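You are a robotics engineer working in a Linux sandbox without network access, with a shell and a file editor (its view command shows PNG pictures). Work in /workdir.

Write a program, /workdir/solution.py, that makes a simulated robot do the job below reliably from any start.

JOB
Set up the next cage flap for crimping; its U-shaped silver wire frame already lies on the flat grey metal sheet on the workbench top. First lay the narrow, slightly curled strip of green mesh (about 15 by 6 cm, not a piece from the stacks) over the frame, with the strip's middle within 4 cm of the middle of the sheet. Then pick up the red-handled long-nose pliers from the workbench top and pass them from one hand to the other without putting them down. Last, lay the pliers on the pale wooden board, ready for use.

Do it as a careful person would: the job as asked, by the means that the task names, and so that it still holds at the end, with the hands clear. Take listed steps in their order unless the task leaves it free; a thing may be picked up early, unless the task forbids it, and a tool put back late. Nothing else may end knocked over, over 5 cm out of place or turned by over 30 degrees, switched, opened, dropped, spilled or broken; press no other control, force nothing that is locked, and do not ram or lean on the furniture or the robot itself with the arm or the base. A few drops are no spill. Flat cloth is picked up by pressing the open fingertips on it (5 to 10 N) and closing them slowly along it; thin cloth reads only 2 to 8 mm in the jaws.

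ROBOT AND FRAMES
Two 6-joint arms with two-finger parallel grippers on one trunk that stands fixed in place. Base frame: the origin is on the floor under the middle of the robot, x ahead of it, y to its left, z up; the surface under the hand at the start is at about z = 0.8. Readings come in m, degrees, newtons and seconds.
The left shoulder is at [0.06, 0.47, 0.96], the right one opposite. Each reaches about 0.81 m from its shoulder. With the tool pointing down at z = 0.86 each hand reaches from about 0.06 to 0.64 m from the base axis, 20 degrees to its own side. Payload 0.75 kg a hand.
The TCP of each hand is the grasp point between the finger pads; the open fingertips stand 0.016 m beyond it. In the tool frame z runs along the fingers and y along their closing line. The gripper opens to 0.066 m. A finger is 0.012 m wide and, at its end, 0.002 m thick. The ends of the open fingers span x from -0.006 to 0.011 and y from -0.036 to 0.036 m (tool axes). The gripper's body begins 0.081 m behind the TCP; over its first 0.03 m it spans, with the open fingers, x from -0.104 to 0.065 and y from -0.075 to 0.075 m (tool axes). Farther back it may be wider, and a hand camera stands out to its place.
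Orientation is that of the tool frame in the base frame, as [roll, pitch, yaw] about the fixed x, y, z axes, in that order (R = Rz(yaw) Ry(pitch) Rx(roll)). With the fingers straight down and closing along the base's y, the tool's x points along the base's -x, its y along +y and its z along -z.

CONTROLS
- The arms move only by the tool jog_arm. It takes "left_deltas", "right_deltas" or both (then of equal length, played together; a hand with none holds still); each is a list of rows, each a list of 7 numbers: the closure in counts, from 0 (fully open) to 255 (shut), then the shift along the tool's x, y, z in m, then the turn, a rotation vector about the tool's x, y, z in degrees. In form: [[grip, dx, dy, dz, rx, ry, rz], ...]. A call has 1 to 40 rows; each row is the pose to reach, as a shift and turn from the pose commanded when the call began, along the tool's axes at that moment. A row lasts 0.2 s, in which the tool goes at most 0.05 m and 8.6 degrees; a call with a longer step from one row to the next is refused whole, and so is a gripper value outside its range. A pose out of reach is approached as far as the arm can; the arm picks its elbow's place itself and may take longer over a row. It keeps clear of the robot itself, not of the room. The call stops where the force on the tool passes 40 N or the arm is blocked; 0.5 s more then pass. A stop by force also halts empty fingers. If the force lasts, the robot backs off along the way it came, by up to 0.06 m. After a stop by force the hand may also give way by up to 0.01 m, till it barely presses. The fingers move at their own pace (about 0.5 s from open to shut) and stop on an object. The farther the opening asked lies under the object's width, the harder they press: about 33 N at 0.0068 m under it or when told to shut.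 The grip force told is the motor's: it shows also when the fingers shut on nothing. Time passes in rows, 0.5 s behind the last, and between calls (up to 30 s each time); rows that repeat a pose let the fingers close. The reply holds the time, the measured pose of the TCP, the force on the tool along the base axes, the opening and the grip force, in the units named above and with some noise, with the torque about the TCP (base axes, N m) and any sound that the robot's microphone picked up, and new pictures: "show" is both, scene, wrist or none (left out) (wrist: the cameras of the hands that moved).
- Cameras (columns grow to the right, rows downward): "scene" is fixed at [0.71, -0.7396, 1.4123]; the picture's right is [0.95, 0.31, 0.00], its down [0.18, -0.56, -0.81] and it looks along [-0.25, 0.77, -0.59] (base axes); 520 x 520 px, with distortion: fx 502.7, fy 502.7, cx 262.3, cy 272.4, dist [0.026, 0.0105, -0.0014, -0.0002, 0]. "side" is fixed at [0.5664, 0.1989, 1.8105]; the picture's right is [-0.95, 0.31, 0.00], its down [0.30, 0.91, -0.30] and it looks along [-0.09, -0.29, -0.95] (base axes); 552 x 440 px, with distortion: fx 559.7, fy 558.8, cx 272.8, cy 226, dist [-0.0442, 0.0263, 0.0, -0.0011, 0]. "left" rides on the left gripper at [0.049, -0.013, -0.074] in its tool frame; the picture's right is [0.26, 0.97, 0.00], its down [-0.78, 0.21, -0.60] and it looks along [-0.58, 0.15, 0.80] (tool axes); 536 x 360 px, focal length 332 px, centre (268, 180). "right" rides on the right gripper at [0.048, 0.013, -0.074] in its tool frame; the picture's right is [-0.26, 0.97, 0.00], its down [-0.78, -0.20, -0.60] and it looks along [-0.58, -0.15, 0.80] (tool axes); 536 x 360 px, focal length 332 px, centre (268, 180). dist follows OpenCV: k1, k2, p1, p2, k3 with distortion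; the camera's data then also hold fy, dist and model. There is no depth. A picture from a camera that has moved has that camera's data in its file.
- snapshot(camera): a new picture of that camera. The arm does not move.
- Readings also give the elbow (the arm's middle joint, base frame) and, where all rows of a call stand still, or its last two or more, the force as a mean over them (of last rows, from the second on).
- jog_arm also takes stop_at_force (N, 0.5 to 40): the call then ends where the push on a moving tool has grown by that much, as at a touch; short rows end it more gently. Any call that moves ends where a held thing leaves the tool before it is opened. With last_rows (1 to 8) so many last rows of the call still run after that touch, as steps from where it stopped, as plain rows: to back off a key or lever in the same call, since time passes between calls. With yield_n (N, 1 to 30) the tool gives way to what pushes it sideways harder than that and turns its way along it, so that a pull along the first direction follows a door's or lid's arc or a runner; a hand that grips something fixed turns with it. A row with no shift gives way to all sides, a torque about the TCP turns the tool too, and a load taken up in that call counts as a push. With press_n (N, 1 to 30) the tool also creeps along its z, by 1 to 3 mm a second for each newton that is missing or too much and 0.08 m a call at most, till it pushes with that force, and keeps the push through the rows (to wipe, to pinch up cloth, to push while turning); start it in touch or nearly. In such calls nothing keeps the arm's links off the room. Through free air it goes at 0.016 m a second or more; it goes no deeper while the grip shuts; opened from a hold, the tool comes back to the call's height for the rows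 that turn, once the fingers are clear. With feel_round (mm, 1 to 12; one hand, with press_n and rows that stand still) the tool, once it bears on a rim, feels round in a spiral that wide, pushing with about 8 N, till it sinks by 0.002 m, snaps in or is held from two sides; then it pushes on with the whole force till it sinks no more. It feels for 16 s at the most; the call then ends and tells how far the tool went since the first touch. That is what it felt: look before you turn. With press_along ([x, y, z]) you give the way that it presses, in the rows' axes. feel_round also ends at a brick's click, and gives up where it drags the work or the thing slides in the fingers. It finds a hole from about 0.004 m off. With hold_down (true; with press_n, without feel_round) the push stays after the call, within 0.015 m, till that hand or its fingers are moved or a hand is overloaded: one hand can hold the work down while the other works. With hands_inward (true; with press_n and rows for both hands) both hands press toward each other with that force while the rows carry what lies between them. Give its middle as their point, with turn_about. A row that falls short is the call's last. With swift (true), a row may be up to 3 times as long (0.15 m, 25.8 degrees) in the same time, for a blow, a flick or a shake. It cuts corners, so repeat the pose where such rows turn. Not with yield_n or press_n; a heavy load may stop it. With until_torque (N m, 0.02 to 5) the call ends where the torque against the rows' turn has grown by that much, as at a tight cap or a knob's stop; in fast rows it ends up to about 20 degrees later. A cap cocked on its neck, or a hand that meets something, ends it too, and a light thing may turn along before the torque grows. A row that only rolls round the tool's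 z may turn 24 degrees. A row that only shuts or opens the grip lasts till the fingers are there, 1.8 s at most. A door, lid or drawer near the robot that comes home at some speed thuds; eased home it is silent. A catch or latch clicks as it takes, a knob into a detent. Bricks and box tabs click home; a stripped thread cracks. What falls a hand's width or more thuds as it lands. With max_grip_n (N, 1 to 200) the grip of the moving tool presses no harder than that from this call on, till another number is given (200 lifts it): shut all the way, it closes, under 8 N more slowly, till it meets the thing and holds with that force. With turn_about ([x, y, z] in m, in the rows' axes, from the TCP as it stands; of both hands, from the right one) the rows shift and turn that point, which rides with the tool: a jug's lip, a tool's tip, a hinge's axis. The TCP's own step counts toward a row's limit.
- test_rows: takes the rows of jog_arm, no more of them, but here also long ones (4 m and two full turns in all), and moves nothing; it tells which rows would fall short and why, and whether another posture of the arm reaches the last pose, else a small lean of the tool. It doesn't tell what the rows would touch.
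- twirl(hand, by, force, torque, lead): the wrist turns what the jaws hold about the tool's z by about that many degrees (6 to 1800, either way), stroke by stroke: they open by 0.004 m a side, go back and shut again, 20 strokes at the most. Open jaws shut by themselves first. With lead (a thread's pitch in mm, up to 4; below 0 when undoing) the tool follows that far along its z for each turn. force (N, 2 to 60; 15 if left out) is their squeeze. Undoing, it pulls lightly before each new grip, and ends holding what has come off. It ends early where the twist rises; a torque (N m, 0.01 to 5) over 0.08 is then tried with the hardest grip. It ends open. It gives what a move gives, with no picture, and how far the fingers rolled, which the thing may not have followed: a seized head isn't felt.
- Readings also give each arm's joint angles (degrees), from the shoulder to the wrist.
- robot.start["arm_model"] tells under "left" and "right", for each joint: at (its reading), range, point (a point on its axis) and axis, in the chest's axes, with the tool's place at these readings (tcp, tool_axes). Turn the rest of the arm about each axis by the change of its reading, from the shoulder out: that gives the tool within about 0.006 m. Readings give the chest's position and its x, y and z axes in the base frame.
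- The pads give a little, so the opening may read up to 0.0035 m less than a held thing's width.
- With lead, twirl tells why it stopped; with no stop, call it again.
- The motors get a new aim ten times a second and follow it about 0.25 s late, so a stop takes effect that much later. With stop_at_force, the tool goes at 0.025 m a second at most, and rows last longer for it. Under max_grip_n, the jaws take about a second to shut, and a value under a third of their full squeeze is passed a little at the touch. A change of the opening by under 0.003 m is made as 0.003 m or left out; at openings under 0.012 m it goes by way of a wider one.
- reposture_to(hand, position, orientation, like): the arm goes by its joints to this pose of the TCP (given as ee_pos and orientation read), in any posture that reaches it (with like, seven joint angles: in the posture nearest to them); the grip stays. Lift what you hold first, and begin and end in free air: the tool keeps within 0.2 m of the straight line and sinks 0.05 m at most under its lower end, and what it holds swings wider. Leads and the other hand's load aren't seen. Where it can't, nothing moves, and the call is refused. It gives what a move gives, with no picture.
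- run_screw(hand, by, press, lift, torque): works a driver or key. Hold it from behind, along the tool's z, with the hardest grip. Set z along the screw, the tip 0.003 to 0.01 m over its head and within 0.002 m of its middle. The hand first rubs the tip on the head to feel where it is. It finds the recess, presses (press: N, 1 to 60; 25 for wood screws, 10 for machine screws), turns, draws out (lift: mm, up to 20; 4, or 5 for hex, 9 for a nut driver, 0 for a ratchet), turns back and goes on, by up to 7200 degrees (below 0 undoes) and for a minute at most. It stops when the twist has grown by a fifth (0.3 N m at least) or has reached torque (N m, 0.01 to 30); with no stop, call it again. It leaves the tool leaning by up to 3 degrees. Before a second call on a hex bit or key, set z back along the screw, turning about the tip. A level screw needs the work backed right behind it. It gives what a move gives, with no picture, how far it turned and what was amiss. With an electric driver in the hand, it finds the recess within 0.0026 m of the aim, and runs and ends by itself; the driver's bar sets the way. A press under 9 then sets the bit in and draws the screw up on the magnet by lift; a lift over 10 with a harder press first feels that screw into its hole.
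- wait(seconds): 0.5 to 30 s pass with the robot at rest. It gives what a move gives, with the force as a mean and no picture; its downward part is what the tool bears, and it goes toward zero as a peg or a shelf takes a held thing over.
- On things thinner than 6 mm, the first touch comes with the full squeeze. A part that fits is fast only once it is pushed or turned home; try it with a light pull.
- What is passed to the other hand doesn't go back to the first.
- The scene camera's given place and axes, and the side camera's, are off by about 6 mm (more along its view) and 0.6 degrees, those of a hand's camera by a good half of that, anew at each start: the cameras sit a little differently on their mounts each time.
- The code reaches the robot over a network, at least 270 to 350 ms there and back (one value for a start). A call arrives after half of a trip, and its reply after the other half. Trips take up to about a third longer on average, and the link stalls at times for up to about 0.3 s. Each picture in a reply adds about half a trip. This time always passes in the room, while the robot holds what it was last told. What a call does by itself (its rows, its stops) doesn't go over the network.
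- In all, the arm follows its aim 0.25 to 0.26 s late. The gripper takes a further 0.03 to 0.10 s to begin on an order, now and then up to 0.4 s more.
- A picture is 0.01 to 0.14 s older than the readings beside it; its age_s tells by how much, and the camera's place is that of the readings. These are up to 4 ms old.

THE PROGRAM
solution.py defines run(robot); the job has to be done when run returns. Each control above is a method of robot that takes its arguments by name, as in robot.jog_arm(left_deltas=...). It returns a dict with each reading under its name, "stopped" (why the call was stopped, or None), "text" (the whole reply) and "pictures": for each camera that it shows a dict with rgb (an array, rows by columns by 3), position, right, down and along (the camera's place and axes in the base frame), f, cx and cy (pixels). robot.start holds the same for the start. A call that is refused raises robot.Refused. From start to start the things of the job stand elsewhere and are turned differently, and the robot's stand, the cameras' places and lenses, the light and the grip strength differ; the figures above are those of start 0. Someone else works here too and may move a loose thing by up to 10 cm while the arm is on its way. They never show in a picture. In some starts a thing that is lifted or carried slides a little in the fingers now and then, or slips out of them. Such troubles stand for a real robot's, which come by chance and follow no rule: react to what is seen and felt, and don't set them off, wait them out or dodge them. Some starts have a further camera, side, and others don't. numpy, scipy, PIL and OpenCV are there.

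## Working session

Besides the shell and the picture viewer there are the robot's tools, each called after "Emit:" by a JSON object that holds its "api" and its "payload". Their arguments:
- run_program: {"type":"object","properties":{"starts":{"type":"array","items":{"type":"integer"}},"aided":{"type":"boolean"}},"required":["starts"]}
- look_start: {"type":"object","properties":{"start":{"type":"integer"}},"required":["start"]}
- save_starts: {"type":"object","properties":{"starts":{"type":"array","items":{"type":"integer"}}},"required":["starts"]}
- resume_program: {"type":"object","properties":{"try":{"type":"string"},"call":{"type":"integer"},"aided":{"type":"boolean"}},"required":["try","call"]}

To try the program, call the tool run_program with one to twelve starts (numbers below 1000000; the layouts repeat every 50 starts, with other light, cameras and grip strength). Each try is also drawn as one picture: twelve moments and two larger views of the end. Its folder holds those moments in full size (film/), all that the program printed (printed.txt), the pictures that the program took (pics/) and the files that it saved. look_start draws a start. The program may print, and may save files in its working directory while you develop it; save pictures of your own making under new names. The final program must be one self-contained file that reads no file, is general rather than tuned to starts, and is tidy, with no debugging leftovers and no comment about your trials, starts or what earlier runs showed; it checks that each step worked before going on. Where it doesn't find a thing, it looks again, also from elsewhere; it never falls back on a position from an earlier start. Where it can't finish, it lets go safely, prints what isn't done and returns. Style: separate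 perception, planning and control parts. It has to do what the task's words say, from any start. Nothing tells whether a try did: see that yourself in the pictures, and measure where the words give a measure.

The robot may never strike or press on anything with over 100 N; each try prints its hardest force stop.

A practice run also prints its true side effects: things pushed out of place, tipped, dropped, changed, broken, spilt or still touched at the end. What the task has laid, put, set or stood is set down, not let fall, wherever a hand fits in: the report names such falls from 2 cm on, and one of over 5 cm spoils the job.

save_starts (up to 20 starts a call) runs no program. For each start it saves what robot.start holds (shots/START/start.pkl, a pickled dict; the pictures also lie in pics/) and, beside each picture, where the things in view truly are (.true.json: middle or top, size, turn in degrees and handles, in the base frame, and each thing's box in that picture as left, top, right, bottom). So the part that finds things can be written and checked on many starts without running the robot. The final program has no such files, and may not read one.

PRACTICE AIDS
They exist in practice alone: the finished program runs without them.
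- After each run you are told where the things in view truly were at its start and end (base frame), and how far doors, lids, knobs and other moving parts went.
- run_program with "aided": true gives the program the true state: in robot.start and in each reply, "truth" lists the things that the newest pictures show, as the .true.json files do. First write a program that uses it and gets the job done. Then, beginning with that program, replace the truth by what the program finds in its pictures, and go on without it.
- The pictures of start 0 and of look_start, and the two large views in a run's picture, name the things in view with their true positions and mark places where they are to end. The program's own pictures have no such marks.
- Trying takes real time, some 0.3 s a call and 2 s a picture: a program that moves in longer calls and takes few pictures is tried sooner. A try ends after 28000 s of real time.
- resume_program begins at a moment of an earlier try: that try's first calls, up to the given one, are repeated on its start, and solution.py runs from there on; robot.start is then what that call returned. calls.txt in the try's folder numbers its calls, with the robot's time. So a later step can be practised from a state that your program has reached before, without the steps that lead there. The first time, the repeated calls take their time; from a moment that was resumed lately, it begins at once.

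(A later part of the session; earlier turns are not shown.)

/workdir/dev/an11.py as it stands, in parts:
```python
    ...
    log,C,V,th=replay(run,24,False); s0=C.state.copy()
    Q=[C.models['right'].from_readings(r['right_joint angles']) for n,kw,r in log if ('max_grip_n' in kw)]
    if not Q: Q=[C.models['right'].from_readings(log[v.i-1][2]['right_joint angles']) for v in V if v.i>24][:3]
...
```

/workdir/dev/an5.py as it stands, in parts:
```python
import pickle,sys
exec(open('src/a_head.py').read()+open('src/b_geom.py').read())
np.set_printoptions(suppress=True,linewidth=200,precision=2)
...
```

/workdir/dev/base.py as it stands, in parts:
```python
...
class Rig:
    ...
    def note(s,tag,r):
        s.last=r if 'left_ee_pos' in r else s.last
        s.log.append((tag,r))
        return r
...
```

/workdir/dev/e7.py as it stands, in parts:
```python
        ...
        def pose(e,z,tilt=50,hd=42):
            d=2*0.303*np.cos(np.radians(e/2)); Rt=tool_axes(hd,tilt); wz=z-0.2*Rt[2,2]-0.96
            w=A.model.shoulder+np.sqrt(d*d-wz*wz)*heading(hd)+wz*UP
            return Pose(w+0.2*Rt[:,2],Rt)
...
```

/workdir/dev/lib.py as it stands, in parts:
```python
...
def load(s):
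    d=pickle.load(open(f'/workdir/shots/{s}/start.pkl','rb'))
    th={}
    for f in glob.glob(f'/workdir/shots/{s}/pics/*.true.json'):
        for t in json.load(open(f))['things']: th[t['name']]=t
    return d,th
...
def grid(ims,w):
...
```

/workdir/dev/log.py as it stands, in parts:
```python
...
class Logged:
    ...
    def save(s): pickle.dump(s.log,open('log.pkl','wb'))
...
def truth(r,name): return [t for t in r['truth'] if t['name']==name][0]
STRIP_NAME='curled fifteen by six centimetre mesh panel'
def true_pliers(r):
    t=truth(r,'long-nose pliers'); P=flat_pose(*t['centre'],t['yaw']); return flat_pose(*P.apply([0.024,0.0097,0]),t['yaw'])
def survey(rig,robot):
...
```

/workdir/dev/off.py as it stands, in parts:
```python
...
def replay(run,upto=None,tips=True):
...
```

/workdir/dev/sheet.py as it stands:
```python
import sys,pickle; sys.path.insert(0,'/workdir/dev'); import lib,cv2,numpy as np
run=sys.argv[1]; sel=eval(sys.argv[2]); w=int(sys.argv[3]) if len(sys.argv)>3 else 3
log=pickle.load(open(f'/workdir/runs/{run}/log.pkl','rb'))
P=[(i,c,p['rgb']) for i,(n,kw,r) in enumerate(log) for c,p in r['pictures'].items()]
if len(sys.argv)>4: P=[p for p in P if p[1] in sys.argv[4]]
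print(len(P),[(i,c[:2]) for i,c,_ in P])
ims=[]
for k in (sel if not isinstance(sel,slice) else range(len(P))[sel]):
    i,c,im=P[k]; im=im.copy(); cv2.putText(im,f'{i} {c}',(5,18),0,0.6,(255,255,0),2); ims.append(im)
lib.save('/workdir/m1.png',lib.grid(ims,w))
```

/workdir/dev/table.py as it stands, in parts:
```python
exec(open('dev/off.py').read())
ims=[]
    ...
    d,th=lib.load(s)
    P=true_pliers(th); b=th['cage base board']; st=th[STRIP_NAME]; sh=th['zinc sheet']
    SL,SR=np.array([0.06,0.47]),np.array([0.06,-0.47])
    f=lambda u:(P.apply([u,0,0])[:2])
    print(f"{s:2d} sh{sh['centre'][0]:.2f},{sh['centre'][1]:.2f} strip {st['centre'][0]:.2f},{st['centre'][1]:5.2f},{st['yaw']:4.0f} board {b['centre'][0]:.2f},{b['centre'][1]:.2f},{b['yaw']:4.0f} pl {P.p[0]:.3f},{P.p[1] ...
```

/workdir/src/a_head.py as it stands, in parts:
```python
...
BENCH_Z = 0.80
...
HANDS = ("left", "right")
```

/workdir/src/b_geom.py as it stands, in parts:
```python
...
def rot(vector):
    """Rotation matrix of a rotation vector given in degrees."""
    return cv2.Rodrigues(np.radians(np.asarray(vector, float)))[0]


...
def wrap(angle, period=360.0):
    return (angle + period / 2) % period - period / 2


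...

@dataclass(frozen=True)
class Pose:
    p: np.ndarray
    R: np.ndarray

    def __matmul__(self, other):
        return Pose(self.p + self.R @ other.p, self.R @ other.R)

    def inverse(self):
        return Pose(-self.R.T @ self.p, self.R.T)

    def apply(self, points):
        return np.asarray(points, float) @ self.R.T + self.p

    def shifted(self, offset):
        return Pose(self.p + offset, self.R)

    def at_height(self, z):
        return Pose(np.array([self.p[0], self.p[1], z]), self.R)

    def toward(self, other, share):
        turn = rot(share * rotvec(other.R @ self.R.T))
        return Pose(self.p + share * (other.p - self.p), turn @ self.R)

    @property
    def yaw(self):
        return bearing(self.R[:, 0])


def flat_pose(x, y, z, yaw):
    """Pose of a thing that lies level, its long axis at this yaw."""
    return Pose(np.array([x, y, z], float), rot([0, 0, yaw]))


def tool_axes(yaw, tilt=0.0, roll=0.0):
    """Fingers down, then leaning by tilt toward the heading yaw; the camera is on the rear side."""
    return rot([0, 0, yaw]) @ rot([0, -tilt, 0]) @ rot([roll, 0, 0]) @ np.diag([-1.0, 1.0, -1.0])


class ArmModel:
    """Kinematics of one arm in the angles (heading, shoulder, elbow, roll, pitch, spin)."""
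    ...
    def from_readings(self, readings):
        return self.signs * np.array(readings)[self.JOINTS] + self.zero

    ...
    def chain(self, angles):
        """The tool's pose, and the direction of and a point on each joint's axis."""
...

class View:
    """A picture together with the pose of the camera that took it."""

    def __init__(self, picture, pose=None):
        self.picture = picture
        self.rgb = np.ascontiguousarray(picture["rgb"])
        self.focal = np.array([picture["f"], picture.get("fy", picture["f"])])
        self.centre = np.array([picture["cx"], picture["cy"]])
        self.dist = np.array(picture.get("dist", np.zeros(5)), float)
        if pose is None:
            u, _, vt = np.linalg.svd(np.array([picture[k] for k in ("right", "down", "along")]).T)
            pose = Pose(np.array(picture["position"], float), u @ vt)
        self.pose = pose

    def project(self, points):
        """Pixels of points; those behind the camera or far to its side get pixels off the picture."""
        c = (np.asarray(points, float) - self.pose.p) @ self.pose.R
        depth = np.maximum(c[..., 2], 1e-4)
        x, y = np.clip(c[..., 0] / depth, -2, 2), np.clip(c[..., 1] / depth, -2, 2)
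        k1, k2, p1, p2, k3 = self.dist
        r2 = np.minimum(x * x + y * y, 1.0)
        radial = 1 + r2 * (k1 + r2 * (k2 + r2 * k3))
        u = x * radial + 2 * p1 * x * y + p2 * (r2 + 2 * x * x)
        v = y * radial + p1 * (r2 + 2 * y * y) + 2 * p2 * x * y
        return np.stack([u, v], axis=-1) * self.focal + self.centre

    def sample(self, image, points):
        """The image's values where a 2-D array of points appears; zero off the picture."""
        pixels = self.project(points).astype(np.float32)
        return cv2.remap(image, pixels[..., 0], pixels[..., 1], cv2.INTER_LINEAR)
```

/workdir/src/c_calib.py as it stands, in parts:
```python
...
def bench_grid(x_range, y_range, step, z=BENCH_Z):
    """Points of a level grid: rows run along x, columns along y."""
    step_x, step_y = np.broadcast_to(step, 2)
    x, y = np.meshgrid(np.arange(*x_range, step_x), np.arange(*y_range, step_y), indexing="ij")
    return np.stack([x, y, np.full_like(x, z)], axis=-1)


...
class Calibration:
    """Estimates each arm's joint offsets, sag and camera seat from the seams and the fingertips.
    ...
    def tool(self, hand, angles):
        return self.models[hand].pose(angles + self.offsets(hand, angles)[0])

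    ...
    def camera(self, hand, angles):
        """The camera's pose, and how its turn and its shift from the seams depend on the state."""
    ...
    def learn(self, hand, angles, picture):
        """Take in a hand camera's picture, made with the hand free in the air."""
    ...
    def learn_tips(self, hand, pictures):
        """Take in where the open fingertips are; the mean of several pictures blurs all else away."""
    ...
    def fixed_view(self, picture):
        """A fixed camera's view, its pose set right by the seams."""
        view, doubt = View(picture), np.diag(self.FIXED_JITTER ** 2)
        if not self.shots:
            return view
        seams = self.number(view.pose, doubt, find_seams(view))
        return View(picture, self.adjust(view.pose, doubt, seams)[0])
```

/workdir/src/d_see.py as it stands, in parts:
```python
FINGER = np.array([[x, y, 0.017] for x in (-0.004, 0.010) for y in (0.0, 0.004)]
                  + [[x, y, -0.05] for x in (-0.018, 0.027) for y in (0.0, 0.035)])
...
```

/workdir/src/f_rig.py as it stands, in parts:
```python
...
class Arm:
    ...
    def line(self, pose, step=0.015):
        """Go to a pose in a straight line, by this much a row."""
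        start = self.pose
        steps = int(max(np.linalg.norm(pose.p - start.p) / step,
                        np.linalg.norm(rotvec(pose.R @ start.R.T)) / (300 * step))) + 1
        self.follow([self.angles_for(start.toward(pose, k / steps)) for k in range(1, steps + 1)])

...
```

```bash
cd /workdir; cat > dev/an14.py <<'E'
exec(open('dev/off.py').read())
def fmask(v):
    m=np.ones(v.rgb.shape[:2],np.float32)
    if v.cam in HANDS:
        for s in(1,-1): cv2.fillConvexPoly(m,cv2.convexHull(np.round(v.project(v.tool.apply((FINGER+[0,v.opening/2,0])*[1,s,1]))).astype(np.int32)),0)
    return m
out=[]
for run in sys.argv[1:]:
    log,C,V,th=replay(run,24)
    g=bench_grid((0.15,1.0),(-0.55,0.5),0.0014,0.803)[::-1,::-1]; S=0;W=0
    for v in V:
        if v.i>24 or v.cam not in HANDS: continue
        d=np.linalg.norm(g-v.pose.p,axis=-1); w=v.sample(fmask(v),g)*((v.pose.p[2]-0.8)/d**3)**4
        S=S+v.sample(v.rgb,g)*w[...,None]; W=W+w
    out.append(np.clip(1.3*S/(W[...,None]+1e-12),0,255).astype(np.uint8))
lib.save('m1.png',lib.grid(out,2))
E
python3 dev/an14.py 007_start13 007_start7
```

```text
(no output)
```

View /workdir/m1.png

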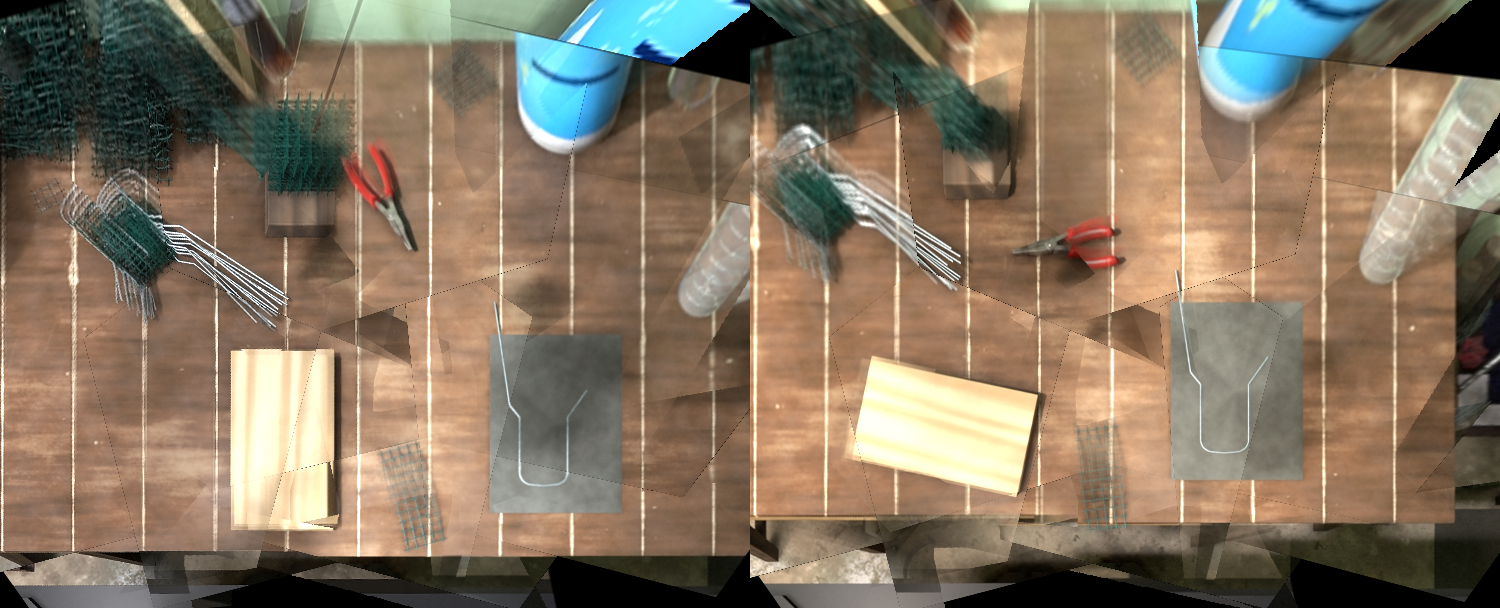

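```bash
cd /workdir; python3 dev/sheet.py 015_start21 'slice(11,23)' 3 'left right'
```

```text
28 [(0, 'ri'), (0, 'le'), (3, 'ri'), (6, 'le'), (8, 'le'), (10, 'le'), (12, 'le'), (14, 'le'), (18, 'ri'), (20, 'ri'), (22, 'ri'), (24, 'ri'), (27, 'ri'), (34, 'ri'), (36, 'ri'), (38, 'ri'), (40, 'ri'), (43, 'ri'), (48, 'ri'), (51, 'le'), (58, 'le'), (62, 'le'), (64, 'le'), (69, 'le'), (74, 'ri'), (75, 'le'), (81, 'le'), (87, 'le')]
```

View /workdir/m1.png

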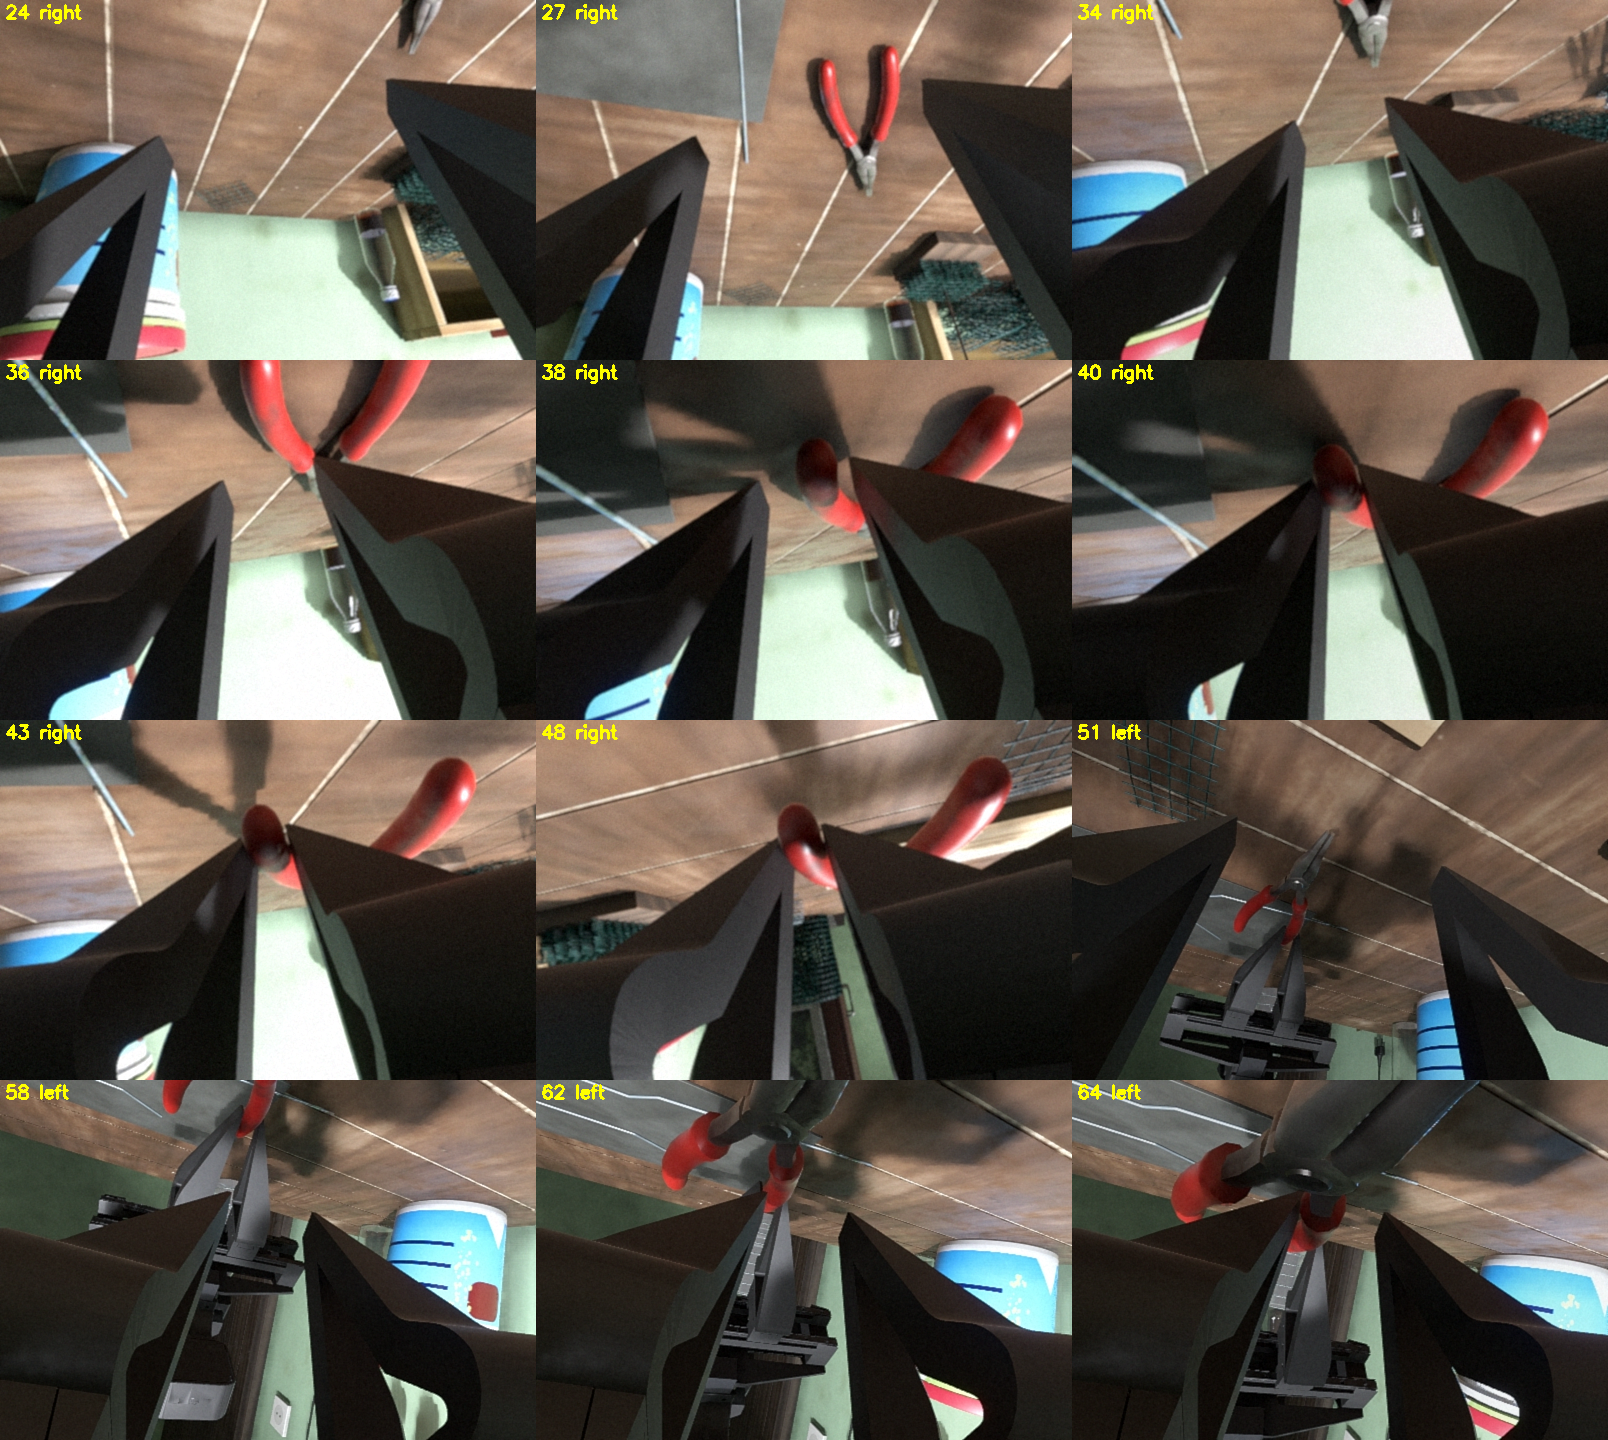

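```bash
cd /workdir; python3 - <<'E'
import re
s=open('src/b_geom.py').read()
old=s[s.index('class View:'):]
new='''class View:
    """A picture together with the pose of the camera that took it."""

    def __init__(self, picture, pose=None):
        self.rgb = np.ascontiguousarray(picture["rgb"])
        self.focal = np.array([picture["f"], picture.get("fy", picture["f"])])
        self.centre = np.array([picture["cx"], picture["cy"]])
        self.dist = np.array(picture.get("dist", np.zeros(5)), float)
        if pose is None:
            u, _, vt = np.linalg.svd(np.array([picture[k] for k in ("right", "down", "along")]).T)
            pose = Pose(np.array(picture["position"], float), u @ vt)
        self.pose = pose

    def project(self, points):
        """Pixels of points; those behind the camera or far to its side get pixels off the picture."""
        c = (np.asarray(points, float) - self.pose.p) @ self.pose.R
        flat = np.clip(c[..., :2] / np.maximum(c[..., 2:], 1e-4), -2, 2)
        if self.dist.any():
            k1, k2, p1, p2, k3 = self.dist
            x, y = flat[..., 0], flat[..., 1]
            r2 = np.minimum(x * x + y * y, 1.0)
            radial = 1 + r2 * (k1 + r2 * (k2 + r2 * k3))
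            flat = np.stack([x * radial + 2 * p1 * x * y + p2 * (r2 + 2 * x * x),
                             y * radial + p1 * (r2 + 2 * y * y) + 2 * p2 * x * y], axis=-1)
        return flat * self.focal + self.centre

    def rays(self, pixels):
        """Unit vectors from the camera through pixels."""
        flat = cv2.undistortPoints(((pixels - self.centre) / self.focal)[:, None], np.eye(3), self.dist)
        rays = np.c_[flat[:, 0], np.ones(len(pixels))] @ self.pose.R.T
        return rays / np.linalg.norm(rays, axis=1, keepdims=True)

    def sample(self, image, points):
        """The image's values where a 2-D array of points appears; zero off the picture."""
        return cv2.remap(image, self.project(points).astype(np.float32), None, cv2.INTER_LINEAR)
'''
open('src/b_geom.py','w').write(s.replace(old,new))
E
cat > src/d_see.py <<'E'


# ======================================================================================
# Perception: the things on the bench
# ======================================================================================

BENCH_AREA = ((0.16, 0.92), (-0.50, 0.50))
CUBE = np.array(list(itertools.product((-1.0, 1.0), repeat=3)))
FINGER = np.array([[x, y, 0.017] for x in (-0.004, 0.010) for y in (0.0, 0.004)]
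                  + [[x, y, -0.05] for x in (-0.018, 0.027) for y in (0.0, 0.035)])
GRIPPER = np.array([[x, y, z] for x, y, z in [(-0.104, 0.03, -0.10), (-0.09, 0.03, -0.14), (0.068, 0.035, -0.10),
                                              (0.06, 0.035, -0.14), (0.025, 0.075, -0.08), (-0.025, 0.075, -0.08),
                                              (0.03, 0.06, -0.05), (-0.02, 0.06, -0.05)] for y in (y, -y)])


def fingers(tool, opening):
    return [tool.apply((FINGER + [0, opening / 2, 0]) * [1, side, 1]) for side in (1, -1)]


def arm_parts(calibration, hand, angles, opening):
    """Sets of points whose hulls together cover an arm."""
    tool = calibration.tool(hand, angles)
    shoulder, elbow, wrist = calibration.models[hand].chain(angles)[2][[1, 2, 4]]
    spine = np.vstack([np.linspace(shoulder, elbow, 5), np.linspace(elbow, wrist, 5), tool.apply([[0, 0, -0.13]])])
    return fingers(tool, opening) + [tool.apply(GRIPPER)] + [point + 0.045 * CUBE for point in spine]


class Sight(View):
    """A view that knows which of its pixels the robot itself covers."""

    def __init__(self, picture, pose, parts):
        super().__init__(picture, pose)
        self.tones = np.log(cv2.GaussianBlur(self.rgb.astype(np.float32), (0, 0), 0.6) + 8)
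        self.clear = np.ones(self.rgb.shape[:2], np.float32)
        for part in parts:
            if np.all((part - self.pose.p) @ self.pose.R[:, 2] > 0.005):
                cv2.fillConvexPoly(self.clear, cv2.convexHull(self.project(part).round().astype(np.int32)), 0)
        self.clear = cv2.erode(self.clear, np.ones((5, 5)), borderValue=0)
        grid = bench_grid((0.3, 0.8), (-0.4, 0.4), 0.01)
        tones = self.sample(self.tones, grid)
        wood = (self.sample(self.clear, grid) > 0.99) & (wood_cue(tones) > 0.5)
        self.tones -= np.median(tones[wood, 1]) if wood.sum() > 20 else np.median(self.tones[..., 1])


def ramp(values, zero, one):
    return np.clip((values - zero) / (one - zero), 0, 1)


def warmth(tones):
    return tones[..., 0] - tones[..., 1]


def wood_cue(tones):
    return ramp(warmth(tones), 0.10, 0.18) * ramp(warmth(tones), 0.7, 0.5)


def sheet_cue(tones):
    return ramp(np.abs(warmth(tones) + 0.02), 0.17, 0.11) * ramp(tones[..., 1], -1.3, -0.9)


def board_cue(tones):
    return ramp(tones[..., 1], 0.2, 0.45) * ramp(tones[..., 0] - tones[..., 2], -0.1, 0.0)


def red_cue(tones):
    return ramp(warmth(tones), 0.45, 0.75)


def wire_cue(tones):
    """Thin lines that are both greener and darker than what lies round them."""
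    kernel = np.ones((5, 5), np.uint8)
    greener = cv2.morphologyEx(warmth(tones), cv2.MORPH_BLACKHAT, kernel)
    darker = cv2.morphologyEx(tones[..., 0], cv2.MORPH_BLACKHAT, kernel)
    return np.clip(np.minimum(4 * greener, 3 * darker), 0, 1)


def mesh_cue(tones):
    return ramp(cv2.blur(wire_cue(tones), (9, 9)), 0.05, 0.15)


def evidence(sights, cue, grid):
    """The cue on a grid, from -1 to 1 and mostly by the sharpest sights; 0 where none sees."""
    total, weight = 0.0, 1e-9
    for sight in sights:
        offset = (grid - sight.pose.p).astype(np.float32)
        sharpness = sight.focal[0] ** 2 * 1e-6 * np.abs(offset[..., 2]) / np.sum(offset ** 2, axis=-1) ** 1.5
        share = (sight.sample(sight.clear, grid) > 0.99) * sharpness ** 2
        total = total + share * (2 * cue(sight.sample(sight.tones, grid)) - 1)
        weight = weight + share
    return (total / weight).astype(np.float32)
E
cat > dev/off.py <<'E'
import pickle,sys,time,glob,json
sys.path.insert(0,'/workdir/dev'); import lib
exec(''.join(open(f).read() for f in sorted(glob.glob('/workdir/src/[a-e]_*.py'))))
np.set_printoptions(suppress=True,linewidth=200,precision=1)
def replay(run,upto=None,tips=True,tipto=24):
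    run=glob.glob(f'/workdir/runs/{run}')[0]
    log=pickle.load(open(f'{run}/log.pkl','rb'));st=log[0][2]
    M={h:ArmModel(st,h) for h in HANDS};C=Calibration(st,M);last=st;sh=[]
    for i,(n,kw,r) in enumerate(log):
        if 'left_ee_pos' in r: last=r
        q={h:(M[h].from_readings(last[h+'_joint angles']),last[h+'_width']) for h in HANDS}
        for c,p in r['pictures'].items():
            if c in HANDS and (upto is None or i<=upto): C.learn(c,q[c][0],p)
            sh.append((i,c,p,q))
    if tips:
        for h in HANDS: C.learn_tips(h,[p for i,c,p,q in sh if c==h and i<=tipto])
    fx={}
    V=[]
    for i,c,p,q in sh:
        if c in HANDS:
            o=[h for h in HANDS if h!=c][0]
            v=Sight(p,C.camera(c,q[c][0])[0],fingers(C.tool(c,q[c][0]),q[c][1])+arm_parts(C,o,*q[o])); v.tool=C.tool(c,q[c][0])
        else:
            if c not in fx: fx[c]=C.fixed_view(p).pose
            v=Sight(p,fx[c],sum((arm_parts(C,h,*q[h]) for h in HANDS),[]))
        v.i,v.cam,v.truth=i,c,{t['name']:t for t in log[i][2].get('truth',[])};V.append(v)
    s=int(run.split('start')[1])%50
    th=lib.load(s)[1] if s<40 else {}
    return log,C,V,th
STRIP_NAME='curled fifteen by six centimetre mesh panel'
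def true_pliers(th):
    t=th['long-nose pliers']; P=flat_pose(*t['centre'],t['yaw']); return flat_pose(*P.apply([0.024,0.0097,0]),t['yaw'])
E
cat > dev/an15.py <<'E'
exec(open('dev/off.py').read())
out=[]
for run in sys.argv[1:]:
    log,C,V,th=replay(run,24)
    V=[v for v in V if v.i<=24]
    for cue,z in((sheet_cue,0.802),(board_cue,0.815),(red_cue,0.807),(mesh_cue,0.808)):
        t=time.time(); g=bench_grid(*BENCH_AREA,0.0015,z); e=evidence(V,cue,g)[::-1,::-1]
        out.append(cv2.resize(((e+1)*127).astype(np.uint8),None,fx=0.6,fy=0.6,interpolation=cv2.INTER_AREA))
    print(time.time()-t)
lib.save('m1.png',lib.grid(out,4))
im=[np.where(v.clear[...,None]>0,v.rgb,v.rgb//2+np.array([0,0,120],np.uint8)) for v in V]
lib.save('m2.png',cv2.resize(lib.grid(im,4),None,fx=0.6,fy=0.6,interpolation=cv2.INTER_AREA))
E
python3 dev/an15.py 007_start13 007_start7 007_start23 007_start35
```

```text
0.5425601005554199
0.6030178070068359
0.6113104820251465
0.5577454566955566
```

View /workdir/m1.png

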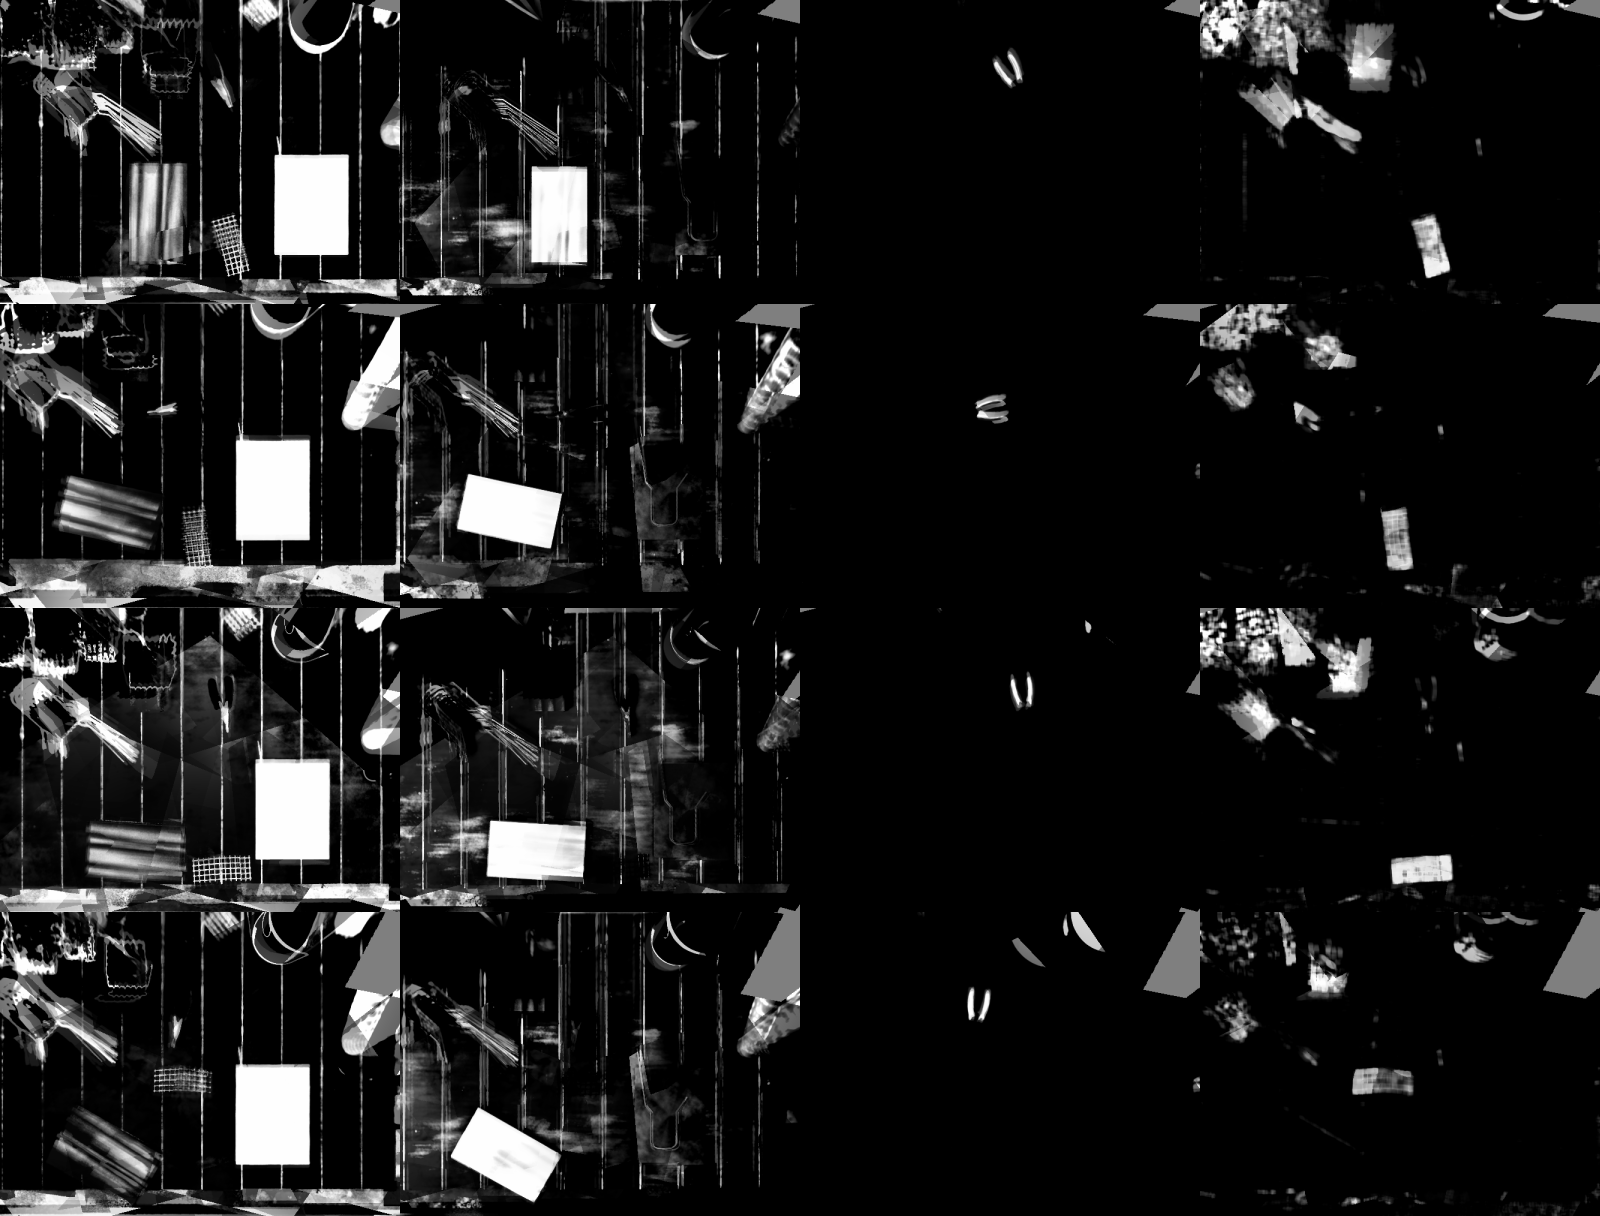

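View /workdir/m2.png

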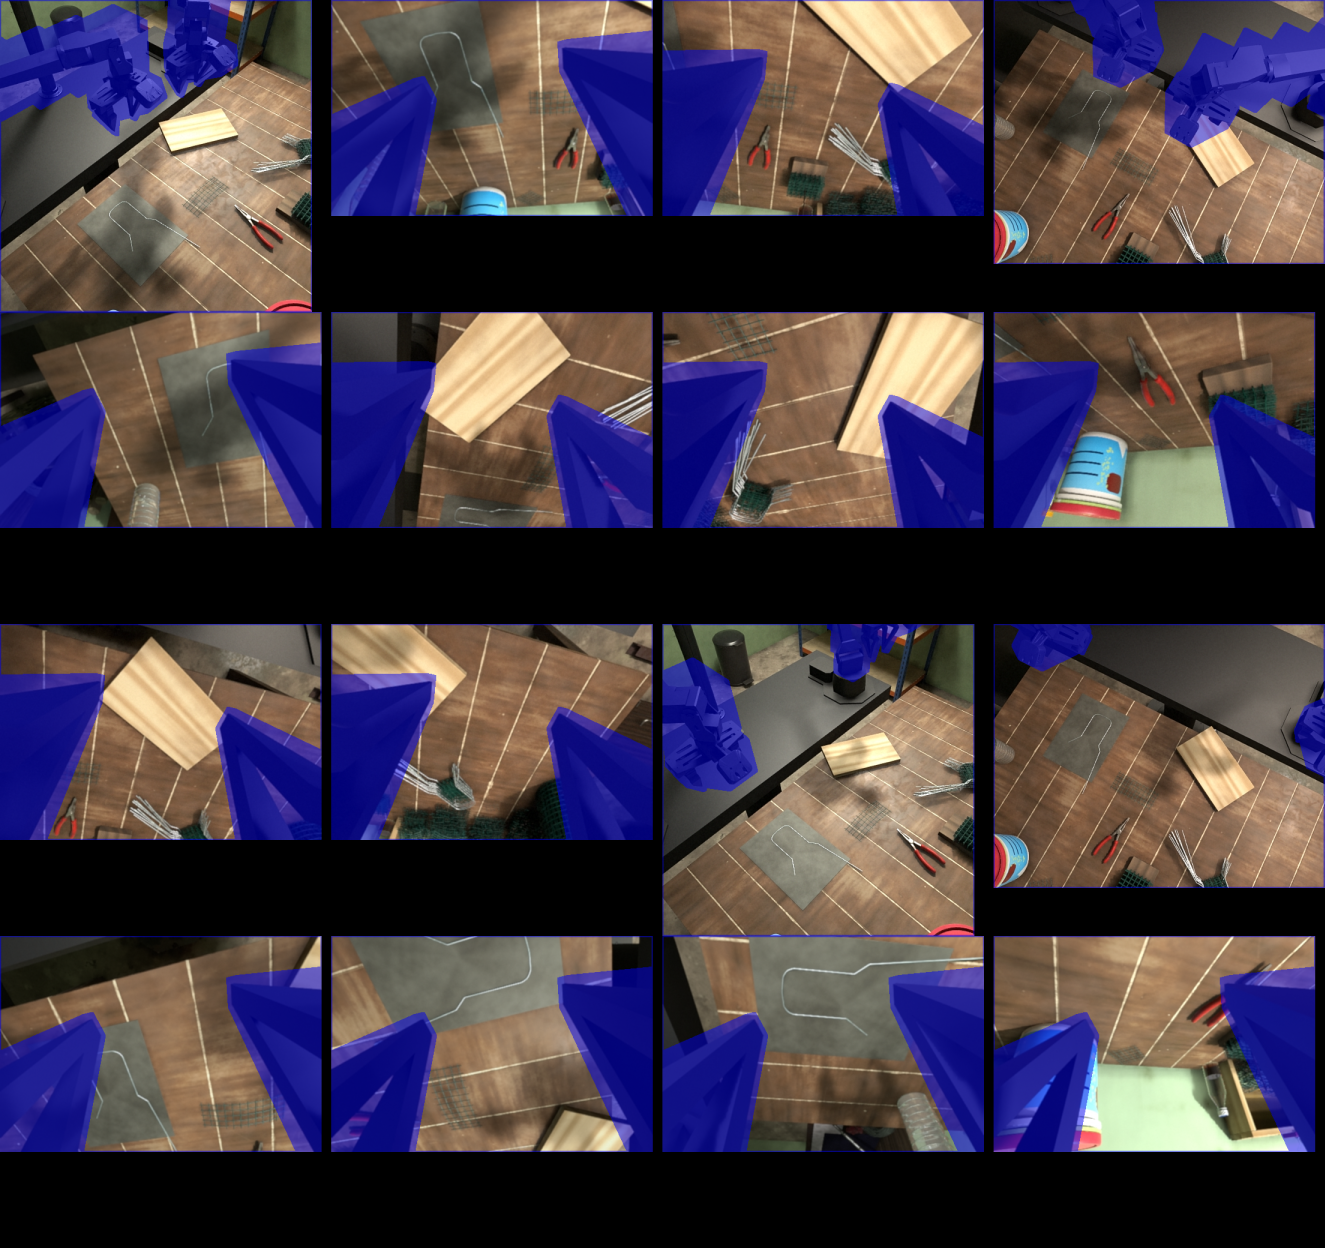

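```bash
cd /workdir; python3 - <<'E'
s=open('src/d_see.py').read()
s=s.replace('''        self.tones -= np.median(tones[wood, 1]) if wood.sum() > 20 else np.median(self.tones[..., 1])
''','''        if wood.sum() > 50:
            self.tones += WOOD_TONE - np.median(tones[wood], axis=0)
        else:
            self.tones -= np.median(self.tones[..., 1])
''')
s=s.replace('''CUBE =''','''WOOD_TONE = np.array([0.24, 0.0, -0.21], np.float32)
CUBE =''')
s=s.replace('''    return ramp(cv2.blur(wire_cue(tones), (9, 9)), 0.05, 0.15)
''','''    """Wires close together, with the bench or the sheet showing through."""
    return ramp(cv2.blur(wire_cue(tones), (9, 9)), 0.04, 0.12) * ramp(cv2.blur(warmth(tones), (9, 9)), -0.25, -0.15)
''')
s+='''

@dataclass(frozen=True)
class Pattern:
    """How a thing looks from above: its cue shows at the inner points and not at the outer ones."""
    cue: object
    height: float
    inner: np.ndarray
    outer: np.ndarray
    period: float = 180.0
    arch: float = 0.0

    def kernel(self, turn, step, half):
        kernel = np.zeros((2 * half + 1, 2 * half + 1), np.float32)
        for points, weight in ((self.inner, 0.5), (self.outer, -0.5)):
            cells = np.round(points @ rot([0, 0, turn])[:2, :2].T / step).astype(int) + half
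            np.add.at(kernel, tuple(cells.T), weight / len(points))
        return kernel

    def match(self, sights, frame, reach, step, turns):
        """The best pose within reach of a frame and at these turns from it, and its score (1 at best)."""
        half = int(np.linalg.norm(self.outer, axis=1).max() / step) + 2
        spans = np.round(np.broadcast_to(reach, 2) / step).astype(int)
        u, v = step * np.mgrid[-half - spans[0]:half + spans[0] + 1, -half - spans[1]:half + spans[1] + 1]
        surface = np.stack([u, v, -self.arch * np.minimum((2 * u / STRIP_SIZE[0]) ** 2, 1.0)], axis=-1)
        image = cv2.GaussianBlur(evidence(sights, self.cue, frame.apply(surface)), (0, 0), 0.8)
        found = []
        for turn in turns:
            scores = cv2.matchTemplate(image, self.kernel(turn, step, half), cv2.TM_CCORR)
            _, score, _, (column, row) = cv2.minMaxLoc(scores)
            found.append((score, turn, *((row, column) - spans) * step))
        score, turn, du, dv = max(found)
        return frame @ flat_pose(du, dv, 0.0, turn), score

    def search(self, sights, near=None, reach=0.15):
        """The best pose on the whole bench, or within reach of a place, and its score."""
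        if near is None:
            near, reach = np.mean(BENCH_AREA, axis=1), np.ptp(BENCH_AREA, axis=1) / 2
        frame = flat_pose(near[0], near[1], BENCH_Z + self.height, 0.0)
        pose, _ = self.match(sights, frame, reach, 0.0015, np.arange(0.0, self.period, 7.5))
        return self.match(sights, pose, 0.012, 0.0015, np.arange(-6.0, 6.1, 1.0))


def lattice(us, vs):
    return np.array(list(itertools.product(us, vs)))


def block(size, spacing=0.002):
    """Points that fill a rectangle about the origin."""
    return lattice(*(np.linspace(-side / 2, side / 2, int(side / spacing) + 1) for side in size))


def slab_pattern(cue, height, size, rim):
    around = block(size + 2 * rim)
    return Pattern(cue, height, block(size - 0.002), around[np.any(np.abs(around) > size / 2 + 0.001, axis=1)])


def grid_pattern():
    """The strip wire by wire: the cue shows on the wires, and neither between nor beside them."""
    long_wires, cross_wires = MESH_PITCH * np.arange(-2, 3), MESH_PITCH * np.arange(-5.5, 6)
    along, across = np.arange(-0.071, 0.072, 0.001), np.arange(-0.029, 0.030, 0.001)
    gaps = np.r_[MESH_PITCH * np.arange(-2.5, 3), -3 * MESH_PITCH, 3 * MESH_PITCH]
    return Pattern(wire_cue, 0.0133, np.vstack([lattice(along, long_wires), lattice(cross_wires, across)]),
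                   np.vstack([lattice(along, gaps), lattice(MESH_PITCH * np.r_[-6.5, -6:7, 6.5], across)]),
                   arch=0.0127)


def handle_balls(hinge=0.0):
    """Balls that make up the two red handles, in the pliers' frame; the second swings on the hinge."""
    u = np.linspace(HANDLE[0, 0], HANDLE[-1, 0], 36)
    v, radii = (np.interp(-u, -HANDLE[:, 0], HANDLE[:, k]) for k in (1, 2))
    fixed = np.c_[u, v, 0 * u]
    return np.vstack([fixed, fixed * [1, -1, 1] @ rot([0, 0, -hinge]).T]), np.r_[radii, radii]


def handles_pattern():
    centres, radii = handle_balls()
    points = block((0.24, 0.08), 0.001)
    gap = np.min(np.linalg.norm(points[:, None] - centres[:, :2], axis=2) - radii, axis=1)
    return Pattern(red_cue, PLIERS_HEIGHT, points[gap < 0], points[(gap > 0.002) & (gap < 0.012)], period=360.0)


SHEET_SIZE = np.array([0.25, 0.185])
BOARD_SIZE, BOARD_HEIGHT = np.array([0.24, 0.14]), 0.015
STRIP_SIZE, MESH_PITCH = np.array([0.146, 0.061]), 0.0127
PLIERS_HEIGHT, HANDLE_FLATNESS = 0.007, 0.75
HANDLE = np.array([[-0.029, -0.0085, 0.005], [-0.038, -0.0115, 0.005], [-0.056, -0.0165, 0.005],
                   [-0.073, -0.020, 0.005], [-0.095, -0.021, 0.005]])
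SHEET = slab_pattern(sheet_cue, 0.002, SHEET_SIZE, 0.02)
BOARD = slab_pattern(board_cue, BOARD_HEIGHT, BOARD_SIZE, 0.02)
STRIP = slab_pattern(mesh_cue, 0.009, STRIP_SIZE, 0.02)
STRIP_WIRES = grid_pattern()
PLIERS = handles_pattern()


def red_outline(sight):
    """Rays along the outlines of red patches, but for where the robot or the picture's edge cuts them."""
    red = ((red_cue(sight.tones) > 0.5) & (sight.clear > 0)).astype(np.uint8)
    outlines = cv2.findContours(cv2.morphologyEx(red, cv2.MORPH_CLOSE, np.ones((3, 3))),
                                cv2.RETR_EXTERNAL, cv2.CHAIN_APPROX_NONE)[0]
    pixels = np.vstack([np.zeros((0, 2), int)] + [line[:, 0] for line in outlines if len(line) > 15])
    pixels = pixels[cv2.erode(sight.clear, np.ones((5, 5)))[pixels[:, 1], pixels[:, 0]] > 0]
    return sight.rays(pixels.astype(float)) if len(pixels) else np.zeros((0, 3))


def outline_misses(pose, hinge, sight, rays):
    """By how much rays pass outside the handles, and how far along them that is."""
    centres, radii = handle_balls(hinge)
    squash = np.array([1.0, 1.0, HANDLE_FLATNESS])
    to_centres = centres - pose.inverse().apply(sight.pose.p) * squash
    directions = rays @ pose.R * squash
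    along = directions @ to_centres.T / np.linalg.norm(directions, axis=1, keepdims=True)
    misses = np.sqrt(np.maximum(np.sum(to_centres ** 2, axis=1) - along ** 2, 1e-12)) - radii
    return misses.min(axis=1), np.linalg.norm(to_centres, axis=1).mean()
'''
open('src/d_see.py','w').write(s)
E
cat > dev/an16.py <<'E'
exec(open('dev/off.py').read())
def e(P,T,per): return f'{(P.p-T.p)[0]*1e3:5.1f} {(P.p-T.p)[1]*1e3:5.1f} {wrap(P.yaw-T.yaw,per):5.1f}'
for run in sys.argv[1:]:
    log,C,V,th=replay(run,24)
    V=[v for v in V if v.i<=24]; t=time.time(); o=run
    tp=lambda n,d=0: flat_pose(*th[n]['centre'],th[n]['yaw']+d)
    for K,T in((SHEET,tp('zinc sheet',90)),(BOARD,tp('cage base board')),(STRIP,tp(STRIP_NAME)),(PLIERS,true_pliers(th))):
        P,s=K.search(V); o+=f' | {e(P,T,K.period)} {s:.2f}'
    print(o,round(time.time()-t,1))
E
python3 dev/an16.py 006_start2 007_start{0,7,8,13,23,35} 015_start{16,21} 009_start25
```

```text
006_start2 |  -0.5   1.5   0.0 0.96 |  -3.5   3.0  -0.5 0.86 |  -4.7  -2.6   0.5 0.70 |  -1.5   2.1  -0.5 0.63 5.8
007_start0 |  -4.0   0.5   0.0 0.92 |  -7.0   1.8   0.5 0.86 |  -9.0   1.0   2.0 0.76 |  -1.6   3.3  -1.5 0.71 5.6
007_start7 |  -5.5  -3.0   0.0 0.94 |   4.5  -1.5   0.0 0.91 |  -6.8  -4.0   0.5 0.73 |   4.9  -0.1   0.5 0.47 5.2
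007_start8 |  -2.0   0.0   0.0 0.95 |   4.0   1.0   0.0 0.91 |  -4.0  -0.0   1.5 0.81 |  -4.5   0.9   1.0 0.72 5.3
007_start13 |  -2.0   1.0   0.0 0.97 |   2.5   2.0   0.0 0.86 |  -5.4  -0.1  -1.0 0.81 |  -7.2  -1.4   1.0 0.65 5.8
007_start23 |   5.5  -1.0   0.0 0.93 |  -6.0   0.0   1.0 0.84 |   5.7  -2.5   1.5 0.81 |  -6.2  -2.7   1.5 0.73 5.8
007_start35 |   2.5  -1.5   0.0 0.96 |   1.5  -0.5   0.0 0.88 |   3.5  -1.5   2.0 0.55 |  -3.4  -1.7   0.5 0.76 5.7
015_start16 |   2.0  -1.0   0.0 0.95 |   3.5   0.0   0.0 0.91 |   0.8  -1.1  -0.5 0.75 |   1.6  -1.2   0.0 0.69 5.5
015_start21 |  -6.5   0.0   0.0 0.93 |  -9.5   1.0   0.0 0.89 |  -8.5   0.3   0.5 0.60 |  -6.2   0.4   1.0 0.68 5.2
009_start25 |  -3.5  -2.0   0.0 0.95 |  -0.5  -1.0   0.0 0.84 |  -5.0  -3.0  -1.0 0.83 |  -7.4   0.5   0.0 0.77 5.1
```

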